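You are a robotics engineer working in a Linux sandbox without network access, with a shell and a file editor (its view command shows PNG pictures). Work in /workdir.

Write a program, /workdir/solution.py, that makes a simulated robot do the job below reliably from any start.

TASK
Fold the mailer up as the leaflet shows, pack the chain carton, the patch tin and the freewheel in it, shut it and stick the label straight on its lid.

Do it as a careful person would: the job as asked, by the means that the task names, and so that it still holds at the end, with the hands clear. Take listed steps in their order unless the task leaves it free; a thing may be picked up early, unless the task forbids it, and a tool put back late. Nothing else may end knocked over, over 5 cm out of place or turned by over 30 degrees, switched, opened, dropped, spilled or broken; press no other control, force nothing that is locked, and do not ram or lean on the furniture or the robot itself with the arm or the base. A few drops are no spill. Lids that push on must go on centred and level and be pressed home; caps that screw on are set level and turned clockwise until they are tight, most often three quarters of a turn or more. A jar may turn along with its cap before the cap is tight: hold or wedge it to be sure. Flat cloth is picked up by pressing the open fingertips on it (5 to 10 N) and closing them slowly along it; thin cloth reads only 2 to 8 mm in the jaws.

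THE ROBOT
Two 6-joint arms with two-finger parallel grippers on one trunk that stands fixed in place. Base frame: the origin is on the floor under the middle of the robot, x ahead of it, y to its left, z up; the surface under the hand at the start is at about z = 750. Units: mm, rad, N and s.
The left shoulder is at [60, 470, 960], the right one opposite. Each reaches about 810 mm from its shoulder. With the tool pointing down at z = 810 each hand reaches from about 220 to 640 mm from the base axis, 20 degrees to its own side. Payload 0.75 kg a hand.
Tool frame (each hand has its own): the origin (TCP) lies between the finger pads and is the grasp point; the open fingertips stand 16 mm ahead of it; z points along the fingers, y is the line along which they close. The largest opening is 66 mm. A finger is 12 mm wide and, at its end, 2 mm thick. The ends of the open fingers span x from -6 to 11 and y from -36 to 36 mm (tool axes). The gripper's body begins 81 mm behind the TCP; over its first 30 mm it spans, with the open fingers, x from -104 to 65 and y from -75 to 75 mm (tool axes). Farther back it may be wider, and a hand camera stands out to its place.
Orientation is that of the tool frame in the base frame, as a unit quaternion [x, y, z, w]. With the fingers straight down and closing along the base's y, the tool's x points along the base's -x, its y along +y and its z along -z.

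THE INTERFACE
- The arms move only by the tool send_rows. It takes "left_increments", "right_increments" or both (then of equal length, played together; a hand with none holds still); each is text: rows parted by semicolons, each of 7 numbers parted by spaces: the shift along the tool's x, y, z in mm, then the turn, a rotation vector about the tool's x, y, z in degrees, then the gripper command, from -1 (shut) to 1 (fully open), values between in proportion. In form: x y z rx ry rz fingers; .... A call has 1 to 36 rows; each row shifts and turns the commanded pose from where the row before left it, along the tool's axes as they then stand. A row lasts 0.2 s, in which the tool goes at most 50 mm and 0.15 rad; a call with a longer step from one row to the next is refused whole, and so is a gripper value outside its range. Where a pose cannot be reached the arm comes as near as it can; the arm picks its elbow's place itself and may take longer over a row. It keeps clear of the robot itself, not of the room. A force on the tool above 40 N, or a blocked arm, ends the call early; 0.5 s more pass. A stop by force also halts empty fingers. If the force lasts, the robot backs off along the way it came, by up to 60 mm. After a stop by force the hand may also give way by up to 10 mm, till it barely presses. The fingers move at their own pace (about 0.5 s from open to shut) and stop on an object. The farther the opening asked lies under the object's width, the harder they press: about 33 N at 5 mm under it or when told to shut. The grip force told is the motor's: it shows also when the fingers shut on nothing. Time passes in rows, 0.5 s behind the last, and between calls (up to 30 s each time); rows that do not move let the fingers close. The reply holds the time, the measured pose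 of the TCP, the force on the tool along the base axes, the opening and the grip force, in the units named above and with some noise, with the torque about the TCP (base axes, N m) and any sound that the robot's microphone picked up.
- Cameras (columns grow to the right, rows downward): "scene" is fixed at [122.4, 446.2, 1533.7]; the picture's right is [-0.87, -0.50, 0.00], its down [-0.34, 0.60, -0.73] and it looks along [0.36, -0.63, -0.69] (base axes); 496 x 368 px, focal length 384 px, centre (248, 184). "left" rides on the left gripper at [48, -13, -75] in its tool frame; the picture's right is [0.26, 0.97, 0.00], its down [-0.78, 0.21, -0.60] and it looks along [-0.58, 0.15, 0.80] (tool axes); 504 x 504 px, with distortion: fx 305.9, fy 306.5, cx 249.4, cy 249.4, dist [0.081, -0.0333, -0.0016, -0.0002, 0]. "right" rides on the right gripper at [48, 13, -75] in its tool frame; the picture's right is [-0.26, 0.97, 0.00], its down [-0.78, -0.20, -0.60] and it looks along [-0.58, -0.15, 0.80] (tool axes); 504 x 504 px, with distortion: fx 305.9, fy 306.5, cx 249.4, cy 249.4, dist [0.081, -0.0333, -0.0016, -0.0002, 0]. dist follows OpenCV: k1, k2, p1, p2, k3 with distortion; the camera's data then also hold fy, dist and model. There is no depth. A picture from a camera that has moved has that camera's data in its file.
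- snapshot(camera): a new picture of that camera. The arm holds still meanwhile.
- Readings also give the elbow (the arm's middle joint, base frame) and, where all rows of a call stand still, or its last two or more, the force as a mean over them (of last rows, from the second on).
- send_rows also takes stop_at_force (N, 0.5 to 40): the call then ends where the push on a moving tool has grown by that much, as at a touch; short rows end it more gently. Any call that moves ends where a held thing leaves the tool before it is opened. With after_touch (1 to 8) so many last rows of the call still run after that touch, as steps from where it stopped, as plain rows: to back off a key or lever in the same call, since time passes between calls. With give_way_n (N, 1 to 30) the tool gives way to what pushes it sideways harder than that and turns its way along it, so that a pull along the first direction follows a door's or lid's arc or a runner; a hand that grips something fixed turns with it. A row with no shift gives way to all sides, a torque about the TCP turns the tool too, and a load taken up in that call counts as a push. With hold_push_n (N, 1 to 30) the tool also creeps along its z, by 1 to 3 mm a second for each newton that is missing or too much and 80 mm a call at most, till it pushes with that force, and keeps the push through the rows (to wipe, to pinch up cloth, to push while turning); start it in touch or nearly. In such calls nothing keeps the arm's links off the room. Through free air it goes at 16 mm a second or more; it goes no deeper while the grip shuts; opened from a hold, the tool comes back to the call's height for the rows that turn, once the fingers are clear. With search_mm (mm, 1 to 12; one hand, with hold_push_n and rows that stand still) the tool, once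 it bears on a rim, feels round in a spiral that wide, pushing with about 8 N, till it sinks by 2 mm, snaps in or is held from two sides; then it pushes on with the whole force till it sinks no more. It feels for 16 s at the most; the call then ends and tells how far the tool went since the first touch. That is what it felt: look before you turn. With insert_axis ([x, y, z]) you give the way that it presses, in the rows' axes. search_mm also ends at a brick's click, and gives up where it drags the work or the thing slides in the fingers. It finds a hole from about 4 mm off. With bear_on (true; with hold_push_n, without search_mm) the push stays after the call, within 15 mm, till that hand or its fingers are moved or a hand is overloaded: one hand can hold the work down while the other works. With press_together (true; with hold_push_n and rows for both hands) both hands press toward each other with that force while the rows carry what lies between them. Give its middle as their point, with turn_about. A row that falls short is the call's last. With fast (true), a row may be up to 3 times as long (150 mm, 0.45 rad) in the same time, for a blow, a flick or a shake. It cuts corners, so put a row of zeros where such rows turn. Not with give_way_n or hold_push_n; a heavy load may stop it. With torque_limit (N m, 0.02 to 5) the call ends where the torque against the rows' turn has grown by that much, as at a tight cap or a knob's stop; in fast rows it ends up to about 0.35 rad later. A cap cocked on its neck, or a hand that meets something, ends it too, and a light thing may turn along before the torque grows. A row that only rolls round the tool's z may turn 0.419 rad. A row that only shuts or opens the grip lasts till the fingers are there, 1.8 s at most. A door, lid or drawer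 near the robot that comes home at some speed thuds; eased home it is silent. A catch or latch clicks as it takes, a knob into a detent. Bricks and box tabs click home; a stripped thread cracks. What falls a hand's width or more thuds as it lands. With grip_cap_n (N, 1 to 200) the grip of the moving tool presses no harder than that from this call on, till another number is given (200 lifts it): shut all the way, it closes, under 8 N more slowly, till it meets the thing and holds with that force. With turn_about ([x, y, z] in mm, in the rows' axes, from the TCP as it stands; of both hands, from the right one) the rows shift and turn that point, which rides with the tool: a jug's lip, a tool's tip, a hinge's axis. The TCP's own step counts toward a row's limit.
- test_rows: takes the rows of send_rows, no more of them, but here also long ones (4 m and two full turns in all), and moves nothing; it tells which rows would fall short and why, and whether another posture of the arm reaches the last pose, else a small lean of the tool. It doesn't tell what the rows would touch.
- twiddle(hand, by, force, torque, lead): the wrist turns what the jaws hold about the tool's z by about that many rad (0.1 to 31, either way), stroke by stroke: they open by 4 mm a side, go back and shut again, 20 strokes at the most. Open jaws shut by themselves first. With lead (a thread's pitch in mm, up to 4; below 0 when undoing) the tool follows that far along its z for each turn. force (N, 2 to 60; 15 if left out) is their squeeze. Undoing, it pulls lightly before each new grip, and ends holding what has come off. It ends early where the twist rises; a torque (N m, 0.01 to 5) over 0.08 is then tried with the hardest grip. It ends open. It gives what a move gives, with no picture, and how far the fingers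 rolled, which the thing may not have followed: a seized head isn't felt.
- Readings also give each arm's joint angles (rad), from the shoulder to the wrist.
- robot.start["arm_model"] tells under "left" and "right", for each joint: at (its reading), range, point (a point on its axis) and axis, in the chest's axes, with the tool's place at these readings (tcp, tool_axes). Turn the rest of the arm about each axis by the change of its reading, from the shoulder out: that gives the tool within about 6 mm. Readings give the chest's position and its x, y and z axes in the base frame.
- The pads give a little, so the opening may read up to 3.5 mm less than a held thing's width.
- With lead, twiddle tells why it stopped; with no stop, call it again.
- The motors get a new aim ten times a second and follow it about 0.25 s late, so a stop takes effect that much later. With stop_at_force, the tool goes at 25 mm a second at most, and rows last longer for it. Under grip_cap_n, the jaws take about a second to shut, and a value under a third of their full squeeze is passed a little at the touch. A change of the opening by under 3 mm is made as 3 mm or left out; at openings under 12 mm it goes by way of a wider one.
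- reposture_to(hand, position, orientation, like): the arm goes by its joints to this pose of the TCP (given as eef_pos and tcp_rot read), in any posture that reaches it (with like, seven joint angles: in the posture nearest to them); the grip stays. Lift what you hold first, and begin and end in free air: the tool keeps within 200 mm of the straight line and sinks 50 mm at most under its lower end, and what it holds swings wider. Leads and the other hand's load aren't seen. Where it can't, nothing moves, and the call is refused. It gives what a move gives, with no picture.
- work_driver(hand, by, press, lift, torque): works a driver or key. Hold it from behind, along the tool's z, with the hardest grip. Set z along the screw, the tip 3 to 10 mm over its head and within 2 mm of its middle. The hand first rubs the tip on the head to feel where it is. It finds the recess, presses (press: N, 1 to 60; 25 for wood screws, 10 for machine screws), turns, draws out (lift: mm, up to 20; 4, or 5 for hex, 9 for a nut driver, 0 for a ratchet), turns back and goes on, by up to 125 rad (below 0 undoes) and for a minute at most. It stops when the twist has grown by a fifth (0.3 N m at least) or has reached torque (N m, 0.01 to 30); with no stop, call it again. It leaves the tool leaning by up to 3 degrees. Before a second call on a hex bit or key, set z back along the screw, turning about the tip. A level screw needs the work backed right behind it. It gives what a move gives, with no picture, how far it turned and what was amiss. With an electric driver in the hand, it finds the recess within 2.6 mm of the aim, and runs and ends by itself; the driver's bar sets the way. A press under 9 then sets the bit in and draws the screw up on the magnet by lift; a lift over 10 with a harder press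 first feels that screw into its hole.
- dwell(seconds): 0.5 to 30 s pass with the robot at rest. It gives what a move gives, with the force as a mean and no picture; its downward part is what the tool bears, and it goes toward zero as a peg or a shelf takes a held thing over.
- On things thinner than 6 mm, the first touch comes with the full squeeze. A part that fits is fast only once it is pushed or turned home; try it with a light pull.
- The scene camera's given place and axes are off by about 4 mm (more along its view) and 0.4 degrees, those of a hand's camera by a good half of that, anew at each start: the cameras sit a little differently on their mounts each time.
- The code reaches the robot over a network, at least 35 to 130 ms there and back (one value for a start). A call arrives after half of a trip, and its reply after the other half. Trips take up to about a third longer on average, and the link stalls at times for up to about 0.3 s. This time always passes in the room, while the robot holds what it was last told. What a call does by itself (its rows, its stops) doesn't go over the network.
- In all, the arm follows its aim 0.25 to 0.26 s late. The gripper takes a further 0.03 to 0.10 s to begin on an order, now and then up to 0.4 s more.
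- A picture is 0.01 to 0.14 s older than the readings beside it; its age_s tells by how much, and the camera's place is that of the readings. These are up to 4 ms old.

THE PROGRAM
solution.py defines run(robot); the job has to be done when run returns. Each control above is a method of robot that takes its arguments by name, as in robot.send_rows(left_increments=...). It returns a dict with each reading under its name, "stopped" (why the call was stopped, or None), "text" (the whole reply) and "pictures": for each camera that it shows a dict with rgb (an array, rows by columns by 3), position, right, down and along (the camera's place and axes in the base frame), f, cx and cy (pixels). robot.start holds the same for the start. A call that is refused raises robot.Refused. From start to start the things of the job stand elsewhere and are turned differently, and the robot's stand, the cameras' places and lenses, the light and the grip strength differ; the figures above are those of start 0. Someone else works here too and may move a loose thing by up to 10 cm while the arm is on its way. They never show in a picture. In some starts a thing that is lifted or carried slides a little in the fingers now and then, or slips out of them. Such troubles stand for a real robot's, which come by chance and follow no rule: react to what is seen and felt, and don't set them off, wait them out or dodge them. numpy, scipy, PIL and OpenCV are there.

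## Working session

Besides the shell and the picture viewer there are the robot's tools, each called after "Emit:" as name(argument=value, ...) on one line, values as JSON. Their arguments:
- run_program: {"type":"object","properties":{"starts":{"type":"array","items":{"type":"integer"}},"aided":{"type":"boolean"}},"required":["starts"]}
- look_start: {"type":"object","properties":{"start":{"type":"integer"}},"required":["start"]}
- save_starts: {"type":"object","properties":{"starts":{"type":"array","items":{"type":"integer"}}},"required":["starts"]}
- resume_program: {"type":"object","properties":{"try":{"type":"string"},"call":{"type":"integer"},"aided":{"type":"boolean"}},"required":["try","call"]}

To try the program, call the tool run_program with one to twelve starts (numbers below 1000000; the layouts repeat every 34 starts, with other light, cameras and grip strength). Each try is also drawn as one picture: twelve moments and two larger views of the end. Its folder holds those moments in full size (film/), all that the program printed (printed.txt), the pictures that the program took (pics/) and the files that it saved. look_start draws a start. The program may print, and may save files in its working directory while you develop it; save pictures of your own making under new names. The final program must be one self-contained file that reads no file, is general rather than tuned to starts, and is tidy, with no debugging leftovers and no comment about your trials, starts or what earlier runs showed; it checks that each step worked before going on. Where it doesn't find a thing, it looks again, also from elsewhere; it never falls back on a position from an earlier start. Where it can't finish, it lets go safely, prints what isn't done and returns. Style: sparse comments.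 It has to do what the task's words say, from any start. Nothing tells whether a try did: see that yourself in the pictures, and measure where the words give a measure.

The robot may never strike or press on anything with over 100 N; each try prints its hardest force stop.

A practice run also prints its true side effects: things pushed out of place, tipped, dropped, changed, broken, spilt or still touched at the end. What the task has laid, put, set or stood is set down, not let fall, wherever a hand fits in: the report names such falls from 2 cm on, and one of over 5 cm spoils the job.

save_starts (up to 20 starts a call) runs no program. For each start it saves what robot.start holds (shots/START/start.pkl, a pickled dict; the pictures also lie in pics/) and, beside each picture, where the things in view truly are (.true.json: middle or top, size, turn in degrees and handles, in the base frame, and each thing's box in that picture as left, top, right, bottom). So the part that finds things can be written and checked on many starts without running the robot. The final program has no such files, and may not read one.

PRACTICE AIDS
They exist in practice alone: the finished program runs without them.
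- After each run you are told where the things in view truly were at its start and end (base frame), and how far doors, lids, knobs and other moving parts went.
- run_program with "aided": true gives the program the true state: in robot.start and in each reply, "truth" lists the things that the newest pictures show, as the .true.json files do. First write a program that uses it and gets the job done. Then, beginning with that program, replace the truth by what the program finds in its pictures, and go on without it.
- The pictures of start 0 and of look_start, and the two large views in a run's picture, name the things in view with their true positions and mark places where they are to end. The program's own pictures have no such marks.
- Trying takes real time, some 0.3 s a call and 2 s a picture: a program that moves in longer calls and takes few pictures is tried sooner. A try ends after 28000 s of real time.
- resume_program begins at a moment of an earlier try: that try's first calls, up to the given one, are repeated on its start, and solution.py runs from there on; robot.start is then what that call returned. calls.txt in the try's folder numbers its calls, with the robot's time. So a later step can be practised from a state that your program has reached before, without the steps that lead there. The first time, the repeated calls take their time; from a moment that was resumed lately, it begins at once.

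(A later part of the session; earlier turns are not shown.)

```bash
cd /workdir && cat src/i_label.py src/j_job.py
```

```text
FEEDER, LID = 75, 63.5
HAND_CORNERS = np.array([c for box in (*BULK, ((-35, -40, -310), (30, 40, -215))) for c in product(*np.transpose(box))])
LABEL_VIEWS = (.22, -.39, 2.1, -.27, .7, 2.87), (.79, -.07, 1.43, .26, 1.9, 1.43)
# A pinch on the label's free end: the fingertips' place on the label, and the fingers' angle to its length
Pinch = namedtuple('Pinch', 'along across slant', defaults=(-33, 0, 0))


def label_goal(box):
    return Place(*box((20, 1, 0))[:2], box.xyt[2] + np.pi / 2)


def label_grip(place, pinch, pitch, x, z):
    return place((pinch.along + x, pinch.across, z)), place.R @ rot(EY, pitch) @ rot(EZ, pinch.slant) @ frame(EX, EZ)


def peeling(place, pinch, pitch):
    way = [label_grip(place, pinch, pitch, x, FEEDER + z) for x, z in ((0, 2), (4, 21), (18, 45), (30, 85))]
    return [(way[0][0] - 40 * way[0][1][:, 2], way[0][1])] + way


def showing(goal, pinch, pitch):
    return [label_grip(goal, pinch, pitch, 0, z) for z in (150, 165)]


def laying(goal, pinch, pitch):
    """The label's far end touches first, and the hand comes down round it. The last two poses draw the fingers out."""
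    r = 42.5 - pinch.along
    way = [(r - (r - slack) * cosd(a), (r - slack) * sind(a)) for a, slack in ((pitch + 5, 0), (30, 1), (18, 2), (4, 1))]
    return [label_grip(goal, pinch, pitch, x, LID + z) for x, z in way + [(-21, 6), (-24, 36)]]


class Labeller(Packer):
    def __init__(self, robot):
        super().__init__(robot)
        self.wall = self.label_home = self.label_pinch = self.label_way = None
        self.label_laid = False

    def find_label(self):
        """The label's place on the feeder; its x axis points away from the free end."""
        views, found = [], []
        for q in LABEL_VIEWS:
            self.swing(right=[q])
            views.append(self.look('right'))
            found.append(find_pattern(views[-1], 'label', FEEDER, Place(450, -470, 0), 240))
            score, place = max(found, key=lambda f: f[0])
            if score > 1.6:
                break
        if score < 1.2:
            raise Failed('the label is not to be seen')
        self.label_home, self.wall = place, table_end(views[:1], np.arange(220, 600, 3), np.arange(-380, -820, -3))
        return place

    def awkwardness(self, way):
        """How badly a way suits the right arm: its wrist should be neither straight nor upside down, and off the wall."""
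        room = min((p + HAND_CORNERS @ R.T)[:, 1].min() for p, R in way) - self.wall
        if min(room, *(gap(p, R, TRUNK_EDGE) for p, R in way)) < 10:
            return np.inf
        arm = self.arms['right']
        q = [arm.posture(*way[0])]
        for pose in way[1:] if q[0] is not None else ():
            x, miss = arm.ik(*pose, q[-1])
            q += [x] * bool(miss < 1 and arm.margin(x) > 0)
        if len(q) < len(way):
            return np.inf
        q = np.array(q)
        strain = np.r_[.45 - q[:, 4].min(), 4 * (q[:, 1].max() - 1.08), np.abs(q[:, [3, 5]]).max(0) - (2.3, 2.8), np.ptp(q, axis=0).max() - .8]
        return 100 * np.maximum(strain, 0).sum() + 2 * max(30 - room, 0)

    def best_pitch(self, way, place, pinch, liked=35):
        return min((self.awkwardness(way(place, pinch, pitch)) + abs(pitch - liked), pitch) for pitch in range(25, 61, 5))

    def best_pinch(self, place, box):
        """How awkward the best pinch is for bringing the label from its place to the box; that pinch and the pitch to peel at."""
        options = []
        for pinch in (Pinch(slant=a) for a in range(-50, 51, 10)):
            cost, pitch = self.best_pitch(peeling, place, pinch)
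            if cost < np.inf:
                cost += sum(self.best_pitch(way, label_goal(box), pinch)[0] for way in (showing, laying))
            options.append((cost + abs(pinch.slant - 10) / 3, pinch, pitch))
        self.note('grip %s' % (min(options),))
        return min(options)

    def label_spot(self):
        spots = {turn: Place(388, -28, np.radians(turn - 90)) for turn in (0, 9, 18)}
        return spots[min(spots, key=lambda turn: self.best_pinch(self.label_home, spots[turn])[0] + turn)]

    def peel_label(self):
        self.stand_by(1, height=190)
        place = self.find_label()
        cost, pinch, pitch = self.best_pinch(place, self.box)
        if cost == np.inf:
            raise Failed('the label is out of reach')
        way = peeling(place, pinch, pitch)
        self.reach(1, (*way[0], 30), 160)
        score, seen = find_pattern(self.look('right'), 'label', FEEDER, place, 24)
        self.note('close %.2f %s' % (score, (seen.xyt - place.xyt) * [1, 1, 57.3]))
        if score < .8 or np.linalg.norm(seen.origin - place.origin) > 7:
            raise Failed('the label is no longer where it was')
        self.do(1, way[1:2], 8, rest=1)
        self.do(1, [(None, None, 0)], rest=4)
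        self.note('pinch')
        self.label_pinch, self.label_way = pinch, way
        self.do(1, way[2:], 5, rest=1)

    def return_label(self):
        self.reach(1, (*self.label_way[-1], 0), 160)
        self.do(1, self.label_way[-2:0:-1] + [(None, None, 14), (None,), (None,), self.label_way[0]], 5)
        self.label_pinch = None

    def held_label(self):
        """Show the label to the other hand's camera, to see how it really lies in the fingers."""
        goal, pinch = label_goal(self.box), self.label_pinch
        self.reach(1, (*showing(goal, pinch, self.best_pitch(showing, goal, pinch, 30)[1])[0], 0), 160)
        tip, R = self.arms['right'].pose
        for along in (vec(-.15, -.45, -.88), vec(-.3, -.6, -.74)):
            self.reach(-1, (*self.aim_camera('left', tip + goal.R @ vec(30, 0, -20), goal.R @ along, 200, goal.R @ EY), 66), 200)
            view, found = self.look('left'), []
            for sag in range(-4, 17, 2):
                axes = R @ (rot(EY, -sag) @ rot(EZ, pinch.slant) @ frame(EX, EZ)).T
                found.append(find_in_plane(view, 'label', (tip - axes @ vec(pinch.along, pinch.across, 0), axes), 24))
            score, (origin, axes) = max(found, key=lambda f: f[0])
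            self.note('held %.2f %s' % (score, np.argmax([f[0] for f in found])))
            if score > .9:
                return Pinch(*((tip - origin) @ axes)[:2], np.degrees(np.arcsin(R[:, 2] @ axes[:, 1])))
        self.label_pinch = None
        raise Failed('the label is not in the fingers')

    def lay_label(self, pinch):
        goal = label_goal(self.box)
        way = laying(goal, pinch, self.best_pitch(laying, goal, pinch)[1])
        self.go(15, right=[(way[0][0] + 10 * EZ, way[0][1])])
        self.do(1, way[:2], 3)
        self.label_pinch, self.label_laid = None, True
        self.do(1, way[2:4], 3, rest=1)
        self.note('laid')
        self.reach(-1, (self.at(1, 20, 22, 80), self.tool(-1, 40, 12, 94), 0), 120)
        self.do(-1, [(self.at(1, 20, 22, LID),), (None, None, None, -9 * EZ)], 8, rest=1)
        self.do(1, [(None, None, 12), (None,), (None,), way[4], (None,), (None,), way[5]], 4)
        self.note('out')
        self.do(-1, [(None, None, None, 0 * EZ), (self.at(1, 20, 22, 76),)], 10)
        self.stand_by(1)

    def press_label(self):
        self.reach(-1, (self.at(1, -2, 36, LID + 12), self.tool(-1, 40, 12, 94), 0), LID + 12 if self.arms['left'].opening == 0 else 120)
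        way = []
        for u, v in grid((-2, 20, 42), (36, 12, -12, -36)).reshape(-1, 2):
            over = self.at(1, u, v, LID + 10),
            way += [over, (self.at(1, u, v, LID),), (None, None, None, -6 * EZ), (None,), (None, None, None, 0 * EZ), over]
        self.do(-1, way, 8)

    def stick_label(self):
        if not self.label_laid:
            if not self.label_pinch:
                self.peel_label()
                self.sense(-1)
            self.lay_label(self.held_label())
        self.press_label()
        self.sense(1, -1)

    def inspect_label(self):
        goal = label_goal(self.box)
        for h, q in product(HANDS, (STAND_BY, SECOND_VIEW)):
            self.swing(**{h: [q]})
            score, seen = find_pattern(self.look(h), 'label', LID, goal, 45)
            turn = (np.degrees(seen.xyt[2] - goal.xyt[2]) + 45) % 90 - 45
            self.note('label %.2f %s %.1f' % (score, seen.origin - goal.origin, turn))
            if score > .85:
                if abs(turn) > 6:
                    raise Failed('the label is askew')
                return
        raise Failed('the label is not on the lid')


class Job(Labeller):
    def __init__(self, robot):
        super().__init__(robot)
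        self.spot, self.ready = None, False

    def gauge(self, views, guess, reach, turn):
        """Measure the flat blank from several postures, and with it how the arms' readings are off."""
        shots, place = [], None
        for h, postures in views.items():
            for q in postures:
                self.swing(**{h: [q]})
                found = measure_blank(self.look(h), *((place, 75, 14) if place else (guess, reach, turn)))
                if found:
                    shots.append(found[0])
                    place = place or found[1]
            self.swing(**{h: [PARK]})
        if min(sum(view.arm is arm for view, _, _ in shots) for arm in self.arms.values()) < 2:
            raise Failed('the flat mailer is not to be seen')
        self.box, self.misfit = calibrate(shots, place)
        for arm in self.arms.values():
            arm.settle()

    def find_blank(self, guess):
        for q in FIRST_VIEWS['right'][1::-1] + FIRST_VIEWS['right'][2:]:
            self.swing(right=[q])
            found = measure_blank(self.look('right'), guess, 120, 30)
            if found:
                self.box = locate(found[0])
                return
        raise Failed('the flat mailer is not to be seen')

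    def slide_blank(self, spot):
        """Slide the flat blank to a spot with a fingertip of each hand."""
        left = min(vec((-120, 85, 4), (-190, 0, 4), (-120, -85, 4)),
                   key=lambda p: self.from_shoulder(-1, self.box(p)) + 3 * max(290 - self.box(p)[0], 0) - p[1] / 2)
        miss = spot.xyt - self.box.xyt
        miss[:2] += 4 * unit(miss[:2])
        places = [Place(*(self.box.xyt + miss * f)) for f in np.linspace(0, 1, 6)]
        ways = {HAND[s]: [(at(p), self.leaning(s, at(p))) for at in places] for s, p in ((-1, left), (1, (115, 85, 4)))}
        self.hop(110, **{h: (way[0][0] + 20 * EZ, way[0][1], 0) for h, way in ways.items()})
        self.move(10, **{h: [way[0], (None, None, None, -7 * EZ)] for h, way in ways.items()})
        self.move(10, 3, 1, **{h: way[1:] for h, way in ways.items()})
        self.go(25, **{h: [(None, None, None, 0 * EZ), (way[-1][0] + 60 * EZ,), (way[-1][0] + 90 * EZ, None, 66)] for h, way in ways.items()})

    def lay_out(self):
        """Clear the table and draw the flat blank to the spot that both hands reach."""
        self.swing(left=[PARK], right=[PARK])
        if not self.box:
            self.gauge(dict(reversed(FIRST_VIEWS.items())), Place(340, -150, -np.pi / 2), 160, 50)
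        else:
            self.find_blank(self.box)
        feeder = self.find_label().flat(grid(np.linspace(-30, 100, 8), (-60, 60)).reshape(-1, 2))
        self.swing(right=[PARK])
        views = self.survey()
        back, self.left_edge = room_behind(views, self.items.values()), table_end(views, np.arange(280, 600, 3), np.arange(200, 440, 3))
        x = min(back - 298, 348)
        y = (feeder[:, 1] + np.interp(feeder[:, 0] - x, (25, 90, 130), (335, 275, 200))).max()
        self.spot = Place(x, np.clip(y, -25, 10), -np.pi / 2)
        self.note('room %d %d %d spot %s' % (back, self.left_edge, self.wall, self.spot.origin))
        for attempt in range(6):
            self.clear_table(self.spot)
            self.swing(left=[PARK], right=[PARK])
            miss = self.spot.xyt - self.box.xyt
            if -5 < miss[0] < 6 and abs(miss[1]) < 9 and abs(miss[2]) < np.radians(2.5):
                return self.gauge({h: CLOSE_VIEWS + (STAND_BY,) for h in HANDS}, self.box, 60, 12)
            self.slide_blank(self.spot)
            self.swing(left=[PARK], right=[PARK])
            self.find_blank(self.spot)
            self.note('drawn')
        raise Failed('the flat mailer does not slide into place')

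    def grasp_mailer(self):
        """Get a hold to slide the mailer by, as suits its state. Gives the hands that hold, and their way to let go."""
        if self.folds['lid'] > 72:
            for s in (-1, 1):
                self.hold(s, 70, -5, (35, 5, -130), LID + 2, 8)
        elif self.rolled[-1] and self.folds['lid'] > 12:
            self.hop(120, **{h: (self.at(s, 150, 6, 40), self.tool(s, 45, 6, 90), 50) for h, s in SIDE.items()})
            self.move(8, rest=1, **{h: [(self.at(s, 96, 0, 40),), (None, None, None, self.towards(s, -7, 0, 0))] for h, s in SIDE.items()})
            return {h: self.spot.R @ vec(20 * s, 0, 0) for h, s in SIDE.items()}
        elif self.rolled[1]:
            self.hold_side(1, push=0)
            return {'right': 0 * EZ}
        else:
            for s in (-1, 1):
                self.hold(s, *(45, 4, (15, -15, 177)) if self.folds[HAND[s] + ' outer'] > 10 else (125, 0, (25, 0, -130)), push=8)
        return dict.fromkeys(HANDS, 12 * EZ)

    def centre(self):
        """Slide the mailer back to its spot if it has wandered."""
        for attempt in range(3):
            miss, leeway = self.box.xyt - self.spot.xyt, .6 if self.folds['lid'] > 72 else 1
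            near = max(-10, 322 - self.spot.xyt[0]) < miss[0] < 13 and abs(miss[1]) < 20 * leeway and abs(miss[2]) < np.radians(6) * leeway
            if near or self.label_pinch or self.label_laid:
                return
            self.back_off()
            releases, places = self.grasp_mailer(), course(self.box, self.spot)[1:]
            grips = {h: self.arms[h].aim for h in releases}
            self.move(10, 3, 1, **{h: [(at(self.box.local(p)), at.R @ self.box.R.T @ R) for at in places] for h, (p, R) in grips.items()})
            self.move(10, **{h: [(None, None, None, 0 * EZ), (self.arms[h].aim[0] + away,)] for h, away in releases.items()})
            self.box = self.spot
            self.back_off()
            self.sense(1, -1)
            self.note('centred')

    def back_off(self):
        """Let go and draw the hands back along their fingers, the one that holds the mailer down last."""
        self.put_back()
        for h in sorted(HANDS, key=lambda h: h not in self.busy):
            arm, springy = self.arms[h], self.squeezed[SIDE[h]] and not self.rolled[SIDE[h]]
            arm.opening = 0 if h == 'right' and self.label_pinch else 66 if springy else min(arm.width + 18, 66)
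            step = -15 if arm.pose[0][2] < TABLE + 230 else 0
            rows = '; '.join('0 0 %d 0 0 0 %.3f' % (z, arm.opening / 33 - 1) for z in [0] * 3 + [step] * (4 + springy) + [0])
            for attempt in range(3):
                self.update(self.robot.send_rows(**{h + '_increments': rows}, grip_cap_n=200))
                if not self.reply['stopped']:
                    break
            arm.settle()
        self.stand_by(*[-1] if self.label_pinch else [1, -1])

    def work(self, step, *args, loose=(), tries=4):
        """Do a step. After a mishap let go, look at what has become of things, and go on from there."""
        for attempt in range(tries):
            try:
                if attempt:
                    self.back_off()
                    self.look_again(loose, attempt)
                if self.ready:
                    self.centre()
                return step(*args)
            except Failed as trouble:
                self.note('!! %s %s: %s' % (step.__name__, args, trouble))
                if attempt == tries - 1:
                    raise

    def look_again(self, loose, attempt):
        self.items = {}
        if self.ready:
            self.sense(*[-1] if self.label_pinch else [1, -1], loose=loose, doubt=True)
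        if self.rolled[-1] and self.folds['lid'] < -12 and len(self.packed) < len(ITEMS):
            self.look_inside()
        elif self.ready and not self.rolled[-1] and attempt > 1:
            self.clear_table(self.spot)

    def fold(self):
        self.work(self.lay_out, tries=6)
        self.ready = True
        for s in (1, -1):
            self.work(self.fold_back_ear, s, loose=[HAND[s] + ' back ear'])
        front = ['front', 'left front ear', 'right front ear']
        self.work(self.raise_front, loose=front)
        self.work(self.overfold_front, loose=front)
        for s in (-1, 1):
            self.work(self.fold_front_ear, s, loose=front)
        for s, roll in ((1, self.roll_right_side), (-1, self.roll_left_side)):
            self.work(self.lift_side, s, loose=[HAND[s] + ' outer', HAND[s] + ' inner'])
            self.clicks = 0
            self.work(roll, loose=[HAND[s] + ' outer'] + ['back', 'left back ear'] * (s == 1))

    def fill(self):
        self.spot = Place(350, *self.spot.xyt[1:])
        self.work(self.bend_lid_back)
        self.items = {}
        for name in ITEMS:
            self.work(self.pack, name, tries=7)

    def close(self):
        self.work(self.shut, loose=['left wing', 'right wing'])

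    def label(self):
        self.spot = self.label_spot()
        self.work(self.stick_label)
        self.inspect_label()

    def give_up(self):
        with suppress(Exception):
            if self.label_pinch:
                self.return_label()
        self.label_pinch = None
        with suppress(Exception):
            self.put_back()
        with suppress(Exception):
            self.back_off()


def run(robot):
    job = Job(robot)
    stages = {'folded': job.fold, 'packed': job.fill, 'shut': job.close, 'labelled': job.label}
    for name, stage in list(stages.items()):
        try:
            stage()
        except Exception as trouble:
            job.give_up()
            print('Stopped, as %s. Not done: the mailer is not %s.' % (trouble, ', not '.join(stages)))
            return
        del stages[name]
    print('The mailer is folded, packed, shut and labelled.')
```

```bash
cd /workdir && cat src/c_bot.py src/d_box.py
```

```text
FINGER = np.array([(x, y, -back) for back, xs, ys in ((0, (-5, 5), (0, 2)), (16, (-11, 10), (1, 8)), (78, (-34, 32), (6, 32)))
                   for x in xs for y in ys], float)
FINGER_COLOUR = vec(42, 39, 35)
OPEN_FINGERS = np.vstack([(FINGER + 33 * EY) * [1, s, 1] for s in (-1, 1)])


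class View:
    """A picture together with the readings at its time."""

    def __init__(self, pic, arm=None):
        self.pic, self.arm = pic, arm
        if arm:
            self.pic = {**pic, 'rgb': pic['rgb'] * arm.balance}
            self.q, self.width = arm.q.copy(), arm.width
            p, R = camera_pose(pic)
            self.eye = arm.raw[1].T @ (p - arm.raw[0]) - TIP, arm.raw[1].T @ R

    @property
    def pose(self):
        if not self.arm:
            return camera_pose(self.pic)
        p, R = self.arm.true(self.q)[:2]
        c, C = nudge(self.arm.eye, self.arm.mount)
        return p + R @ c, R @ C

    @cached_property
    def fingers(self):
        mask = np.zeros(self.pic['rgb'].shape[:2], np.uint8)
        for s in (-1, 1) if self.arm else ():
            px = project(self.pic, (FINGER + EY * self.width / 2) * [1, s, 1], self.eye)
            cv2.fillConvexPoly(mask, cv2.convexHull(px.astype(np.int32)), 1)
        return mask

    @cached_property
    def free(self):
        """Where the hand's own fingers don't hide the view."""
        return cv2.erode(np.pad(1 - self.fingers[2:-2, 2:-2], 2), np.ones((9, 9), np.uint8))

    def white_balance(self):
        """The gains that give the grey fingers their usual colour."""
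        colours = self.pic['rgb'][cv2.erode(self.fingers, np.ones((15, 15), np.uint8)) > 0]
        return FINGER_COLOUR / colours[colours.sum(1) <= np.percentile(colours.sum(1), 60)].mean(0)

    @cached_property
    def logs(self):
        return np.log(cv2.GaussianBlur(self.pic['rgb'].astype(np.float32), (0, 0), .7) + 10)

    def flatten(self, image, points):
        """An image's values at a grid of points in the room; NaN where they aren't in view."""
        px = project(self.pic, points, self.pose)
        return np.where(sample(self.free, px) > 0, sample(image.astype(np.float32), px), np.nan)


class Bot:
    def __init__(self, robot):
        self.robot, self.reply, self.clicks, self.busy = robot, robot.start, 0, HANDS
        self.arms = {h: Arm(h, robot.start) for h in HANDS}
        for h, arm in self.arms.items():
            view = View(robot.start['pictures'][h], arm)
            arm.eye, arm.balance = view.eye, view.white_balance()

    def update(self, reply):
        self.reply = reply
        self.clicks += ''.join(re.findall(r'heard:.*', reply.get('text', ''))).count('click')
        for arm in self.arms.values():
            arm.read(reply)

    def look(self, camera):
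        return View(self.robot.snapshot(camera=camera)['pictures'][camera], self.arms.get(camera))

    def move(self, speed=25, turn=6.5, rest=0, options=None, **ways):
        """Play ways of (point, orientation, opening, push) for one hand or both; speed is in mm a row."""
        count = max(len(w) for w in ways.values())
        plans = {h: self.plan((*self.arms[h].aim, self.arms[h].opening, self.arms[h].push), way, count) for h, way in ways.items()}
        steps = np.max([self.steps(plan, speed, turn) for plan in plans.values()], 0)
        paths = {h: self.follow(self.arms[h], self.arms[h].goal, plan, steps) for h, plan in plans.items()}
        self.play({h: p + p[-1:] * rest for h, p in paths.items()}, options)

    def go(self, speed=40, turn=7.5, **ways):
        """A move that ends in free air."""
        self.move(speed, turn, 1, **ways)
        for h in ways:
            self.arms[h].trim(.7)

    def swing(self, **goals):
        """Go by the joints to the given angles."""
        paths = {}
        for h, stops in goals.items():
            arm = self.arms[h]
            q0, paths[h] = arm.goal, []
            for q1 in map(np.array, stops):
                paths[h] += [(q, arm.opening, 0 * EZ) for q in self.by_joints(arm, q0, q1)]
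                q0 = q1
        count = max(len(p) for p in paths.values()) + 1
        self.play({h: p + p[-1:] * (count - len(p)) for h, p in paths.items()})

    def hop(self, height, avoid=None, **goals):
        """Go to poses (point, orientation, opening) by way of a height over the table, or higher to pass over points."""
        paths = {}
        for h, (p, R, opening) in goals.items():
            arm = self.arms[h]
            for level in TABLE + np.arange(height, height + 151, 25):
                over = np.r_[p[:2], max(p[2], level)]
                q = arm.posture(over, R)
                if q is None:
                    raise Failed('the %s hand cannot reach %s' % (h, np.round(over)))
                rise, across = self.rise(arm, level), []
                lowest = min(over[2], max(arm.aim[0][2], level))
                for x in self.by_joints(arm, rise[-1][0], q):
                    at, axes = arm.true(x)[:2]
                    across.append((arm.ik(at + EZ * max(lowest - at[2], 0), axes, x)[0], opening, 0 * EZ))
                if avoid is None or min(gap(*arm.true(x)[:2], avoid) for x, _, _ in across) > 12:
                    break
            paths[h] = rise + across + self.line(arm, across[-1], [(p,)], 25)
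        count = max(len(p) for p in paths.values()) + 1
        self.play({h: p + p[-1:] * (count - len(p)) for h, p in paths.items()})
        for h in goals:
            self.arms[h].trim(.7)

    def rise(self, arm, level):
        """Straight up, or somewhat towards the shoulder where the arm is stretched out."""
        p = arm.aim[0]
        for back in (0, 30, 60, 90):
            up = p + EZ * max(level - p[2], 0) + back * unit((arm.points[0] - p) * [1, 1, 0])
            with suppress(Failed):
                return self.line(arm, (arm.goal, arm.opening, arm.push), [(None, None, None, 0 * EZ), (up,)], 30)
        raise Failed('the %s hand cannot rise' % arm.name)

    def line(self, arm, first, way, speed):
        plan = self.plan((*arm.true(first[0])[:2], *first[1:]), way, len(way))
        return self.follow(arm, first[0], plan, self.steps(plan, speed, 7.5))

    @staticmethod
    def plan(first, way, count):
        plan = [first]
        for i in range(count):
            given = (*way[i], None, None, None) if i < len(way) else (None,) * 4
            plan.append(tuple(old if new is None else new for old, new in zip(plan[-1], given)))
        return plan

    @staticmethod
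    def steps(plan, speed, turn):
        return [max(1, int(np.ceil(max(np.linalg.norm(p1 - p0) / speed, np.degrees(np.linalg.norm(logm(R1 @ R0.T))) / turn,
                                       np.linalg.norm(f1 - f0) / 3) - .05)))
                for (p0, R0, _, f0), (p1, R1, _, f1) in zip(plan, plan[1:])]

    @staticmethod
    def follow(arm, q, plan, steps):
        path, least = [], min(arm.margin(q) - .002, 0)
        for (p0, R0, w0, f0), (p1, R1, w1, f1), n in zip(plan, plan[1:], steps):
            turn = logm(R1 @ R0.T)
            for f in np.arange(1, n + 1) / n:
                q, miss = arm.ik(p0 + (p1 - p0) * f, expm(turn * f) @ R0, q)
                q[5] -= np.clip(q[5] - np.clip(q[5], *arm.limits[5] + [.04, -.04]), -.12, .12)
                if miss > 1 or arm.margin(q) < least:
                    raise Failed('the %s hand cannot reach %s %s' % (arm.name, np.round(p0 + (p1 - p0) * f), np.round(q, 2)))
                path.append((q, w0 + (w1 - w0) * f, f0 + (f1 - f0) * f))
        return path

    @staticmethod
    def by_joints(arm, q0, q1):
        poses = [arm.fk(q0 + (q1 - q0) * f)[:2] for f in np.linspace(0, 1, 7)]
        n = int(6 * max(max(np.linalg.norm(b[0] - a[0]) / 45, np.linalg.norm(logm(b[1] @ a[1].T)) / .14)
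                        for a, b in zip(poses, poses[1:]))) + 1
        return [q0 + (q1 - q0) * (i + 1) / n for i in range(n)]

    def play(self, paths, options=None):
        """Send the rows. After a jolt on a hand that only holds, or a row that falls a little short, the rest still runs."""
        self.busy = list(paths)
        holding = {h: (arm.goal, arm.opening, arm.push) for h, arm in self.arms.items() if h not in paths}
        while any(paths.values()):
            rows = {h + '_increments': '; '.join(self.arms[h].row(*x) for x in p[:36]) for h, p in paths.items()}
            try:
                self.update(self.robot.send_rows(**rows, **(options or {})))
            except self.robot.Refused as refusal:
                for h in paths:
                    self.arms[h].stall()
                raise Failed(refusal)
            why, done = self.reply['stopped'], 36
            short = re.search(r'out of reach.*?row (\d+).*?short by ([\d.]+)', self.reply.get('text', ''))
            if why:
                jolted = [h for h in holding if re.search(r'%s hand\): the (force|held)' % h, why)]
                for h in [*paths, *jolted] if 'left the tool' in why else HANDS:
                    self.arms[h].settle()
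                if not jolted and 'left the tool' not in why:
                    raise Failed(why)
                done = int(re.search(r'row (\d+)', why).group(1)) - len(jolted)
                paths = {**paths, **{h: [holding.pop(h)] * max(map(len, paths.values())) for h in jolted}}
            elif short:
                for h in paths:
                    self.arms[h].stall()
                if float(short.group(2)) > 6:
                    raise Failed('a hand is stopped short of its aim')
                done = int(short.group(1))
            paths = {h: p[done:] for h, p in paths.items()}

    def aim_camera(self, hand, target, along, distance, heading):
        """The hand's pose from which its camera looks along a direction at a target."""
        c, C = self.arms[hand].eye
        R = frame(along, heading) @ C.T
        return target - unit(along) * distance - R @ c, R


def calibrate(shots, place):
    """Fit the arms' reading errors and the blank's place to camera poses (view, pose, weight) in the blank's frame."""
    arms = list({view.arm for view, _, _ in shots})
    spread = np.r_[.025, .012, .012, .07, .04, .07, [2.0] * 3, [.004] * 3]
    floor = np.diag(vec(.4, .4, .4, .0012, .0012, .0012) ** 2)
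    whiten = [np.linalg.cholesky(np.linalg.inv(np.linalg.inv(w) + floor)).T for _, _, w in shots]

    def residuals(x):
        at = Place(*(place.xyt + x[:3] * [1, 1, .005]))
        for i, arm in enumerate(arms):
            arm.offset, arm.mount = (x[3 + 12 * i:15 + 12 * i] * spread).reshape(2, 6)
        out = [x[3:]]
        for arm in arms:
            q = next(view.q for view, _, _ in shots if view.arm is arm)
            out.append((arm.fk(q + arm.offset)[0] - arm.fk(q)[0]) / 6)
        for (view, (c, C), _), W in zip(shots, whiten):
            p, R = view.pose
            out.append(W @ np.r_[at.local(p) - c, logm(at.R.T @ R @ C.T)])
        return np.concatenate(out)

    fit = least_squares(residuals, np.zeros(3 + 12 * len(arms)), loss='soft_l1', f_scale=2.5)
    return Place(*(place.xyt + fit.x[:3] * [1, 1, .005])), residuals(fit.x)[15 * len(arms):].reshape(-1, 6)


def measure_blank(view, guess, reach, turn):
    """(view, camera pose in the blank's frame, weight) and the blank's rough place, or None if it isn't seen."""
    pose, home, best = view.pose, Place(0, 0, 0), None
    for place in search_blank(view.pic, pose, guess, reach, turn, 3):
        (c, C), weight, count, share = fit_camera(view.pic, (home(place.local(pose[0])), place.R.T @ pose[1]), home)
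        if count > 70 and share > .55 and (not best or count > best[0]):
            best = count, (view, (home.local(c), C), weight), place
            if share > .75:
                break
    return best and best[1:]


def locate(shot):
    """The blank's place from one camera pose in its frame."""
    view, (c, C), _ = shot
    p, R = view.pose
    yaw = logm(R @ C.T)[2]
    return Place(*(p - expm(EZ * yaw) @ c)[:2], yaw)


def mailer_panels():
    """name: (parent, point on the crease, direction away from the crease, outline in the flat blank)"""
    def both(half):
        return half + [(-u, v) for u, v in half[::-1]]

    panels = {
        'base': (None, (0, 0), (0, 1), both([(93.3, -56.5), (93.3, 56.5)])),
        'front': ('base', (0, -56.5), (0, -1), both([(4, -109.6), (9, -114), (10.5, -119.3), (90.3, -119.3), (90.3, -56.5)])),
        'back': ('base', (0, 56.5), (0, 1), both([(90.3, 56.5), (90.3, 119.4)])),
        'lid': ('back', (0, 119.4), (0, 1), both([(82.3, 119.4), (82.3, 229.1)])),
        'flap': ('lid', (0, 229.1), (0, 1), both([(77.5, 229.1), (77.5, 255), (76.5, 273), (70.5, 281.5), (60, 287.3)]))}
    ear = [(90, 60), (139.5, 60), (142.5, 63), (142.5, 102), (118.5, 116), (90, 118)]
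    sides = {
        'front ear': ('front', 90, [(u, -v) for u, v in ear]),
        'back ear': ('back', 90, ear),
        'outer': ('base', 93.3, [(93.3, -58), (156.3, -58), (156.3, 58), (93.3, 58)]),
        'top': ('outer', 156.3, [(156.3, -54), (163.1, -53.5), (163.1, 53.5), (156.3, 54)]),
        'inner': ('top', 163.1, [(163.1, -53.5), (224.3, -50.5), (224.3, 50.5), (163.1, 53.5)]),
        'wing': ('lid', 82, [(82, 121.5), (93, 123.5), (104, 129), (115, 139), (136.3, 169.5), (136.3, 204.3), (82, 223)])}
    for h, s in SIDE.items():
        for name, (parent, crease, outline) in sides.items():
            parent = h + ' ' + parent if parent in sides else parent
            panels[h + ' ' + name] = parent, (crease * s, 0), (s, 0), [(u * s, v) for u, v in outline]
    return {name: (parent, vec(*at, CARD / 2), vec(*away, 0), np.array(outline, float))
            for name, (parent, at, away, outline) in panels.items()}


PANELS = mailer_panels()


def panel_frames(place, folds):
    """For each panel (t, R), so that t + R @ p is where the point p of the flat blank lies. Folds are in degrees."""
    frames = {None: (place.origin, place.R)}
    for name, (parent, at, away, _) in PANELS.items():
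        t, R = frames[parent]
        Q = R @ rot(np.cross(away, EZ), folds.get(name, 0))
        frames[name] = t + R @ at - Q @ at, Q
    return frames


def panel_edges():
    """Points along every panel's outline, with their directions; creases count for the panel nearer the base."""
    points, names = [], []
    for name, (parent, at, away, outline) in PANELS.items():
        for a, b in zip(outline, np.roll(outline, -1, 0)):
            length = np.linalg.norm(b - a)
            if length > 9 and not (parent and np.abs(np.array([a, b]) @ away[:2] - at @ away).max() < .1):
                count = int(length / 6)
                points += [(*(a + (b - a) * (i + .5) / count), CARD / 2, *(b - a) / length, 0) for i in range(count)]
                names += [name] * count
    return np.array(points).reshape(-1, 2, 3), np.array(names)


EDGES, EDGE_PANELS = panel_edges()
PANEL_MAP = np.full((620, 620), -1, np.int32)
for number, (*_, corners) in enumerate(PANELS.values()):
    cv2.fillPoly(PANEL_MAP, [np.round(corners + 310).astype(np.int32)], number)


def carried_by(name):
    """A panel and all that hangs on it."""
    return [name] + [n for child, (parent, *_) in PANELS.items() if parent == name for n in carried_by(child)]


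def outline_points(place, folds):
    return np.vstack([t + EDGES[EDGE_PANELS == name, 0] @ R.T for name, (t, R) in panel_frames(place, folds).items() if name])


def visible_edges(eye, place, folds, names):
    """The points and directions of these panels' edges, and which of them no other panel hides."""
    frames = panel_frames(place, folds)
    points, along = [], []
    for name in names:
        t, R = frames[name]
        edges = EDGES[EDGE_PANELS == name]
        points.append(t + edges[:, 0] @ R.T + R[:, 2] * np.sign((eye - t) @ R[:, 2]) * CARD / 2)
        along.append(edges[:, 1] @ R.T)
    points = np.vstack(points)
    open_to_view = np.ones(len(points), bool)
    for number, name in enumerate(PANELS):
        t, R = frames[name]
        a, b = (points - t) @ R, (eye - t) @ R
        share = (CARD / 2 - a[:, 2]) / (b[2] - a[:, 2] + 1e-9)
        i, j = np.clip(np.round(a + share[:, None] * (b - a))[:, :2].T + 310, 0, 619).astype(int)
        open_to_view &= (PANEL_MAP[j, i] != number) | (share * np.linalg.norm(b - a, axis=1) < 3) | (share > 1)
    return points, np.vstack(along), open_to_view
```

```bash
cd /workdir && cat dev/e62.py dev/e63.py dev/dry.py dev/geo.py dev/gapl.py; cat dev/e48.py dev/mk.py dev/final.py
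```

```text
@guarded
def run(b,robot,V):
    b.box=DRY; b.arms['left'].goal=vec(*PARK); b.arms['right'].goal=vec(*PARK); b.wall=-650
    b.folds.update(TRAY); b.folds.update({'lid':90,'flap':90,'left wing':89,'right wing':89}); b.rolled={1:True,-1:True}
    def t(f,*a):
        try: f(*a)
        except Failed as e:
            import traceback; print('FAILED',f.__name__,a,e,[f.name for f in traceback.extract_tb(e.__traceback__)][2:4])
            for h,arm in b.arms.items(): arm.goal=vec(*STAND_BY); arm.opening=66; arm.push=0*EZ
    for sl in (-40,-30,0,20):
        p=Pinch(slant=sl); print("DRY",sl,"%.0f %d %.0f %d"%(*b.best_pitch(showing,label_goal(b.box),p,30),*b.best_pitch(laying,label_goal(b.box),p)))
    p=Pinch(slant=-30 if DRY.xyt[2]>-1.45 else 0)
    t(b.reach,1,(*showing(label_goal(b.box),p,30)[0],0),160)
    t(b.lay_label,p)
    t(b.press_label)
    b.stand_by(-1)
    for s in (-1,1): t(b.hold,s, 70, -5, (35, 5, -130), LID + 2, 8)
@guarded
def run(b,robot,V):
    b.box=DRY; b.arms['left'].goal=vec(*PARK); b.arms['right'].goal=vec(*PARK); b.wall=-650; b.back_off=lambda:b.stand_by(1,-1)
    b.folds.update(TRAY); b.rolled={1:True,-1:True}
    def t(f,*a):
        try: f(*a)
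        except Failed as e:
            import traceback; print('FAILED',f.__name__,a,e,[f.name for f in traceback.extract_tb(e.__traceback__)][2:4])
            for h,arm in b.arms.items(): arm.goal=vec(*STAND_BY); arm.opening=66; arm.push=0*EZ
    b.spot=Place(350,-25,-np.pi/2)
    b.folds.update({'lid':14,'flap':42,'left wing':96,'right wing':14})
    t(b.centre)
    b.box=DRY; b.folds.update({'lid':59,'flap':67,'left wing':96,'right wing':89})
    t(b.centre)
# kinematic dry run of solution.py: reach, slab, table and hand-hand clearance
import sys,io,contextlib,traceback
g={}; exec(open('/workdir/dev/geo.py').read(),g)
s={'__name__':'sol'}; exec(compile(open('/workdir/solution.py').read(),'/workdir/solution.py','exec'),s); np=s['np']
seen={}; RP=[]
def play(self,paths,options=None):
    where=[f.lineno for f in traceback.extract_stack() if f.filename.endswith('solution.py') and f.name not in ('move','go','swing','hop','do','reach','sense','stand_by','check')][-1]
    stack=[f.name for f in traceback.extract_stack()]; where=(where,[f.lineno for f in traceback.extract_stack() if f.name=='run'][-1])
    for i in range(max(map(len,paths.values()))):
        for h,p in paths.items():
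            a=self.arms[h]; q,a.opening,a.push=p[min(i,len(p)-1)]; a.goal=a.q=q.copy(); a.width=max(a.opening,2.6)
        o=g['clear'](getattr(self,'box',None) or g['Place'](2000,0,0),self.folds,**{h:(*a.pose,a.opening) for h,a in self.arms.items()})
        for k,d in o.items():
            if (k[1]=='table' or k[1] in g['PANELS']) and ((k[0][2]=='f' and (k[1]=='table' or 'reach' not in stack or k[0][0] not in [h[0] for h in paths] or i<9)) or d>(1 if k[0][2]=='f' else 6)): continue
            if ':' in k[1] and d>12: continue
            seen.setdefault(where,{})[k]=min(d,seen.get(where,{}).get(k,99))
        RP.append((where,*self.arms['right'].pose,self.arms['right'].opening))
    return None
s['Bot'].play=play; s['DRY']=s['Place'](float(sys.argv[2]),float(sys.argv[3]),np.radians(float(sys.argv[4]) if len(sys.argv)>4 else -90)) if len(sys.argv)>3 else True; s['Log'].save=lambda self:None
S=g['start'](int(sys.argv[1]) if len(sys.argv)>1 else 19)
import json,glob
for f in glob.glob('/workdir/shots/%d/pics/*scene.true.json'%(int(sys.argv[1]) if len(sys.argv)>1 else 19)):
    t=json.load(open(f)); TR=t if isinstance(t,list) else [v for v in t.values() if isinstance(v,list)][0]
if not s['RESUME']: S['truth']=TR
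class Fake:
    start=dict(S); Refused=Exception
    def __getattr__(self,n): return lambda **k: dict(S)
if s['RESUME']: Fake.start={'pictures':{}}; s['RESUME']['start']['pictures']=S['pictures']
s['Bot'].update=lambda self,r:None
buf=io.StringIO()
try:
  with contextlib.redirect_stdout(buf): s['run'](Fake())
except Exception as e: print('EXC',repr(e),traceback.extract_tb(e.__traceback__)[-1][1:3])
for l in buf.getvalue().split('\n'):
    if 'FAILED' in l or 'DRY' in l: print(l)
L=open('/workdir/solution.py').read().split('\n')
done=set()
for w,o in seen.items():
  key=g['fmt'](dict(sorted(o.items(),key=lambda x:x[1])[:3]))
  if key not in done: done.add(key); print('DRY',L[w[1]-1].strip()[:44],'|',L[w[0]-1].strip()[:34],'->',g['fmt'](dict(sorted(o.items(),key=lambda x:x[1])[:3])))

import pickle; pickle.dump([(L[w[1]-1].strip()[4:]+' '+L[w[0]-1].strip()[5:30],*r) for w,*r in RP],open('/workdir/tmp/rp.pkl','wb'))
# offline clearance checker and schematic renderer
exec(open('/workdir/dev/lib.py').read())
import mujoco, itertools
from scipy.spatial import ConvexHull
def box(x,y,z): return np.array(list(itertools.product(x,y,z)),float)
def finger(s):
    P=[]
    for d,x0,x1,y0,y1 in ((0,0,9.5,0,2),(16,-6,15,1,7.5),(60,-23,30,5,25),(66,-25,32,6,26),(90,-20,25,8,28)):
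        P+=[(x-4.7,s*y,-d) for x in (x0,x1) for y in (y0,y1)]
    return np.array(P,float)
G={'f+':finger(1),'f-':finger(-1),'rail':box((-25,21),(-76,76),(-90,-117)),'cam':box((42,64),(-16,28),(-88,-112)),
   'd405':box((-120,-70),(-23,23),(-110,-157)),'mount':box((-80,30),(-25,25),(-125,-160)),'body':box((-32,28),(-38,38),(-117,-215)),'wrist':box((-30,25),(-32,32),(-215,-290))}
def hull(P): return P[ConvexHull(P).vertices]
PV={n:hull(np.array([(u,v,z) for u,v in p[3] for z in (0,CARD)])) for n,p in PANELS.items()}
FIX={'slab':box((-200,178),(-700,700),(600,838)),'table':box((100,900),(-700,400),(700,750))}
MESH={**{h[0]+':'+n:(P*[1,-1 if h=='left' and n=='cam' else 1,1]) for h in HANDS for n,P in G.items()},**PV,**FIX}
names=list(MESH)
xml='<mujoco><asset>'+''.join('<mesh name="m%d" vertex="%s"/>'%(i,' '.join('%.5f'%x for x in (MESH[n]/1000).ravel())) for i,n in enumerate(names))+'</asset><worldbody>'+''.join('<body mocap="true"><geom type="mesh" mesh="m%d"/></body>'%i for i in range(len(names)))+'</worldbody></mujoco>'
M=mujoco.MjModel.from_xml_string(xml); Dd=mujoco.MjData(M)
def poses(place,folds,**hands):
    T={n:(np.zeros(3),np.eye(3)) for n in FIX}
    fr=panel_frames(place,folds); T.update({n:fr[n] for n in PANELS})
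    for h,(p,R,w) in hands.items():
        for n in G: T[h[0]+':'+n]=(p+R[:,1]*w/2*{'f+':1,'f-':-1}.get(n,0),R)
    return T
EQ={n:ConvexHull(P).equations for n,P in MESH.items()}
def sat(a,c,T):
    f=lambda a,c:((((MESH[c]@T[c][1].T+T[c][0]-T[a][0])@T[a][1])@EQ[a][:,:3].T).min(0)+EQ[a][:,3]).max()
    return max(f(a,c),f(c,a))
def clear(place,folds,lim=12,**hands):
    T=poses(place,folds,**hands)
    for n,(t,R) in T.items():
        i=names.index(n); Dd.mocap_pos[i]=t/1000; Dd.mocap_quat[i]=Rot.from_matrix(R).as_quat()[[3,0,1,2]]
    mujoco.mj_kinematics(M,Dd); out={}
    for a in T:
        if ':' not in a: continue
        for c in T:
            if ':' in c and c[0]<=a[0]: continue
            d=mujoco.mj_geomDistance(M,Dd,names.index(a),names.index(c),.05,None)*1000
            if abs(d)<1e-3: d=sat(a,c,T)
            if d<(6 if c=='slab' else lim+10*(':' in c)): out[a,c]=d
    if any(w<66 for p,R,w in hands.values()):
        out.update({k:d for k,d in clear(place,folds,lim,**{h:(p,R,66) for h,(p,R,w) in hands.items()}).items() if k[1]=='slab'})
    return out
def fmt(o): return ' '.join('%s|%s %.0f'%(a,c,d) for (a,c),d in sorted(o.items(),key=lambda x:x[1]))
def draw(place,folds,az=0,el=30,size=420,span=520,centre=(0,20,70),**hands):
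    T=poses(place,folds,**hands); a,e=np.radians(az),np.radians(el)
    al=place.R@vec(-np.sin(a)*np.cos(e),np.cos(a)*np.cos(e),-np.sin(e)); ri=place.R@vec(np.cos(a),np.sin(a),0); C=np.column_stack([ri,np.cross(al,ri),al])
    img=np.full((size,size,3),255,np.uint8); Z=np.full((size,size),1e9); yy,xx=np.mgrid[:size,:size]; ID=np.zeros((size,size),int); k=0
    for n,(t,R) in T.items():
        if n in FIX: continue
        P=((MESH[n]@R.T+t-place(centre))@C)*size/span+[size/2,size/2,0]; H=ConvexHull(P); k+=1
        col=vec(110,170,210) if n in PANELS else vec(220,140,120) if n[0]=='l' else vec(120,190,120)
        for s,q in zip(H.simplices,H.equations):
            if q[2]>-1e-4: continue
            m=np.zeros((size,size),np.uint8); cv2.fillConvexPoly(m,np.round(P[s,:2]*16).astype(np.int32),1,8,4)
            z=np.clip(-(q[0]*xx+q[1]*yy+q[3])/q[2],P[s,2].min(),P[s,2].max()); m=(m>0)&(z<Z); Z[m]=z[m]; ID[m]=k; img[m]=col*(.65+.35*abs(q[:3]@unit((.3,.5,.8))))
    img[(ID!=np.roll(ID,1,0))|(ID!=np.roll(ID,1,1))]=0
    return img
def lean(h,p,tilt,roll=0):
    out=unit((p-vec(60,-470*SIDE[h],0))*[1,1,0]); z=np.sin(np.radians(tilt))*out-np.cos(np.radians(tilt))*EZ
    return frame(z,np.cross(EZ,out))@rot(EZ,roll*SIDE[h])
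S0=start(19); ARMS={h:Arm(h,S0) for h in HANDS}
def reach(h,p,R):
    a=ARMS[h]; best=None
    for r in (0,2,-2):
        q,m=a.ik(p,R,vec(1,.4,1.3,0,1.2,r))
        q[5]=(q[5]+np.pi)%(2*np.pi)-np.pi
        mar=np.minimum(q-a.limits[:,0],a.limits[:,1]-q).min()
        if m<1: return q,mar
    return q,-9
def bad(o,lim=8):
    return fmt({k:d for k,d in o.items() if not (k[0][2]=='f' and ':' not in k[1] and -4<d) and (d<lim+6*(':' in k[1]))})
sd=lambda x:np.sin(np.radians(x)); cd=lambda x:np.cos(np.radians(x))
def tool(pl,du,dv,roll):
    """wrist leaning du towards +u and dv towards +v; roll 0: closing along u, D405 to the back; roll turns anticlockwise seen from above"""
    return pl.R@expm(np.radians(vec(-dv,du,0)))@rot(EZ,roll)@frame(-EZ,-EX)
def margins(states,pl,touch=()):
    out={}; q={}
    for F,hands in states:
        for h,(p,R,w) in hands.items():
            a=ARMS[h]
            if h in q: q[h],m=a.ik(p,R,q[h]); m=-9 if m>1 else 0
            else: q[h],m=reach(h,p,R); m=-9 if m==-9 else 0
            Q=q[h]; lim=np.minimum(Q-a.limits[:,0],a.limits[:,1]-Q); lim[4]=min(lim[4],abs(Q[4])-.2); lim[2]=min(lim[2],Q[2]-.25)
            far=np.linalg.norm(p-220*R[:,2]-a.points[1])
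            k=h[0]+':q%d'%lim.argmin(); out[k]=min(out.get(k,99),(lim.min()-.05)*60 if m==0 else -30-max(0,far-560))
        for (a,c),d in clear(pl,F,25,**hands).items():
            if a[2]=='f' and (c=='table' or c in touch or a[0]+':'+c in touch or c=='base'): continue
            d=d+12 if c=='slab' else d-8 if ':' in c else d
            out[a+'|'+c]=min(out.get(a+'|'+c,99),d)
    return out
def optimise(f,x0,span,places=((345,0),(385,-30)),touch=(),n=150,pref=.03,seed=0):
    rng=np.random.default_rng(seed); x0=np.array(x0,float); span=np.array(span,float)
    def cost(x,show=False):
        o={}
        for xy in places:
            pl=Place(*xy,-np.pi/2)
            for k,d in margins(f(pl,*x),pl,touch).items(): o[k]=min(o.get(k,99),d)
        if show: print(np.round(x).astype(int),' '.join('%s %.0f'%kv for kv in sorted(o.items(),key=lambda kv:kv[1])[:5]))
        return sum(max(0,14-d)**2 for d in o.values())**.5+pref*100*np.sum(((x-x0)/np.maximum(span,1e-9))**2)/len(x)
    best=(cost(x0),x0)
    for i in range(n):
        s=1 if i<n/3 else .35 if i<2*n/3 else .12
        x=np.clip((x0 if i<n/6 else best[1])+s*span*rng.uniform(-1,1,len(x0))*(rng.random(len(x0))<.6),x0-span,x0+span); c=cost(x)
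        if c<best[0]: best=c,x
    cost(best[1],True); return best[1]
def folder(pl):
    b=Closer.__new__(Closer); b.box=pl; b.folds={}; return b
def FF(**k):
    F={}
    for n,a in k.items():
        F[{'F':'front','B':'back','LID':'lid','FLAP':'flap'}.get(n) or {'L':'left ','R':'right '}[n[0]]+{'F':'front ear','B':'back ear','O':'outer','T':'top','I':'inner','W':'wing'}[n[1]]]=a
    return F
import sys,glob,pickle
exec(open('/workdir/dev/lib.py').read())
np.set_printoptions(suppress=True,precision=1,linewidth=200)
for a in sys.argv[1:]:
    r,c0,c1=a.split(':'); run='/workdir/runs/'+r; L=pickle.load(open(run+'/log.pkl','rb')); st,S=pickle.load(open(run+'/states.pkl','rb'))
    arm=Arm('right',st)
    for n,name,k,rep in L:
        if int(c0)<=n<=int(c1) and 'right_increments' in k:
            vars(arm).update(S[n]['arms']['right']); arm.read(rep)
            p,R=arm.pose; pa,Ra=arm.aim
            print(r,n,k['right_increments'].count(';')+1,p,'aim',pa,'z',Ra[:,2]*100,'x',Ra[:,0]*100,'gap %.0f %.0f'%(gap(p,R,TRUNK_EDGE),gap(pa,Ra,TRUNK_EDGE)),'q',arm.q.round(2),rep['right_force'],[l[:200] for l in rep['text'].split('\n') if not l.startswith(('left','right','chest','clock'))])
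QUIET=()
@guarded
def run(b,robot,V):
    b.fold()
    b.fill()
    b.close()
    b.label()
import sys,glob,pickle,base64,py_compile,zlib
# mk.py exp.py [run call]
s=''.join(open(f).read() for f in sorted(glob.glob('/workdir/src/*.py')))+open('/workdir/dev/dbg.py').read()
if len(sys.argv)>2:
    run=glob.glob('/workdir/runs/'+(sys.argv[2] if '_' in sys.argv[2] else '%03d_*'%int(sys.argv[2])))[0]; n=int(sys.argv[3])
    st,states=pickle.load(open(run+'/states.pkl','rb'))
    R=dict(states[n],n=n,start=st)
    s=s.replace('RESUME=None','import zlib\nRESUME=pickle.loads(zlib.decompress(base64.b64decode(%r)))'%base64.b64encode(zlib.compress(pickle.dumps(R))))
    print(run.split('/')[-1],n)
s+=open(sys.argv[1]).read()
open('/workdir/solution.py','w').write(s); py_compile.compile('/workdir/solution.py',doraise=True)
import glob,re,py_compile
s=''.join(open(f).read() for f in sorted(glob.glob('/workdir/src/*.py')))
s=s.replace('''

    def note(self, tag):
        pass
''','\n')
s=re.sub(r'(?m)^ *self\.note\(.*\)\n','',s)
s=s.replace("        self.score, self.views = score, len(views)\n","").replace("self.box, self.misfit = calibrate(shots, place)","self.box = calibrate(shots, place)[0]")
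assert 'note' not in s
open('/workdir/solution.py','w').write(s); py_compile.compile('/workdir/solution.py',doraise=True); print(s.count('\n'),'lines')
```

```bash
cd /workdir && python dev/mk.py dev/e62.py; for a in "388 -28 -90" "388 -28 -81" "388 -28 -72" "378 -28 -72" "398 -28 -72"; do echo "== $a"; python dev/dry.py 19 $a; done 2>&1 | cut -c1-220
```

```text
== 388 -28 -90
DRY -40 24 25 66 30
DRY -30 12 25 10 25
DRY 0 0 30 0 35
DRY 20 0 30 0 35
== 388 -28 -81
DRY -40 17 25 18 30
DRY -30 8 25 8 30
DRY 0 0 30 0 35
DRY 20 0 30 0 35
DRY t(b.lay_label,p) | self.do(1, way[2:4], 3, rest=1) -> r:body|slab -6
== 388 -28 -72
DRY -40 12 25 14 30
DRY -30 5 25 5 30
DRY 0 0 30 0 35
DRY 20 15 30 39 35
DRY t(b.lay_label,p) | self.do(1, way[2:4], 3, rest=1) -> r:body|slab -3
DRY t(b.lay_label,p) | self.do(1, [(None, None, 12), (Non -> r:body|slab -4
== 378 -28 -72
DRY -40 11 25 19 35
DRY -30 5 25 5 30
DRY 0 0 30 0 35
DRY 20 10 30 34 35
DRY t(b.lay_label,p) | self.do(1, way[2:4], 3, rest=1) -> r:body|slab -6
DRY t(b.lay_label,p) | self.do(1, [(None, None, 12), (Non -> r:body|slab -8
== 398 -28 -72
DRY -40 13 25 16 30
DRY -30 5 25 6 30
DRY 0 0 30 0 35
DRY 20 21 30 43 35
DRY t(b.lay_label,p) | self.do(1, way[2:4], 3, rest=1) -> r:body|slab -3
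DRY t(b.lay_label,p) | self.do(1, [(None, None, 12), (Non -> r:body|slab -8
```

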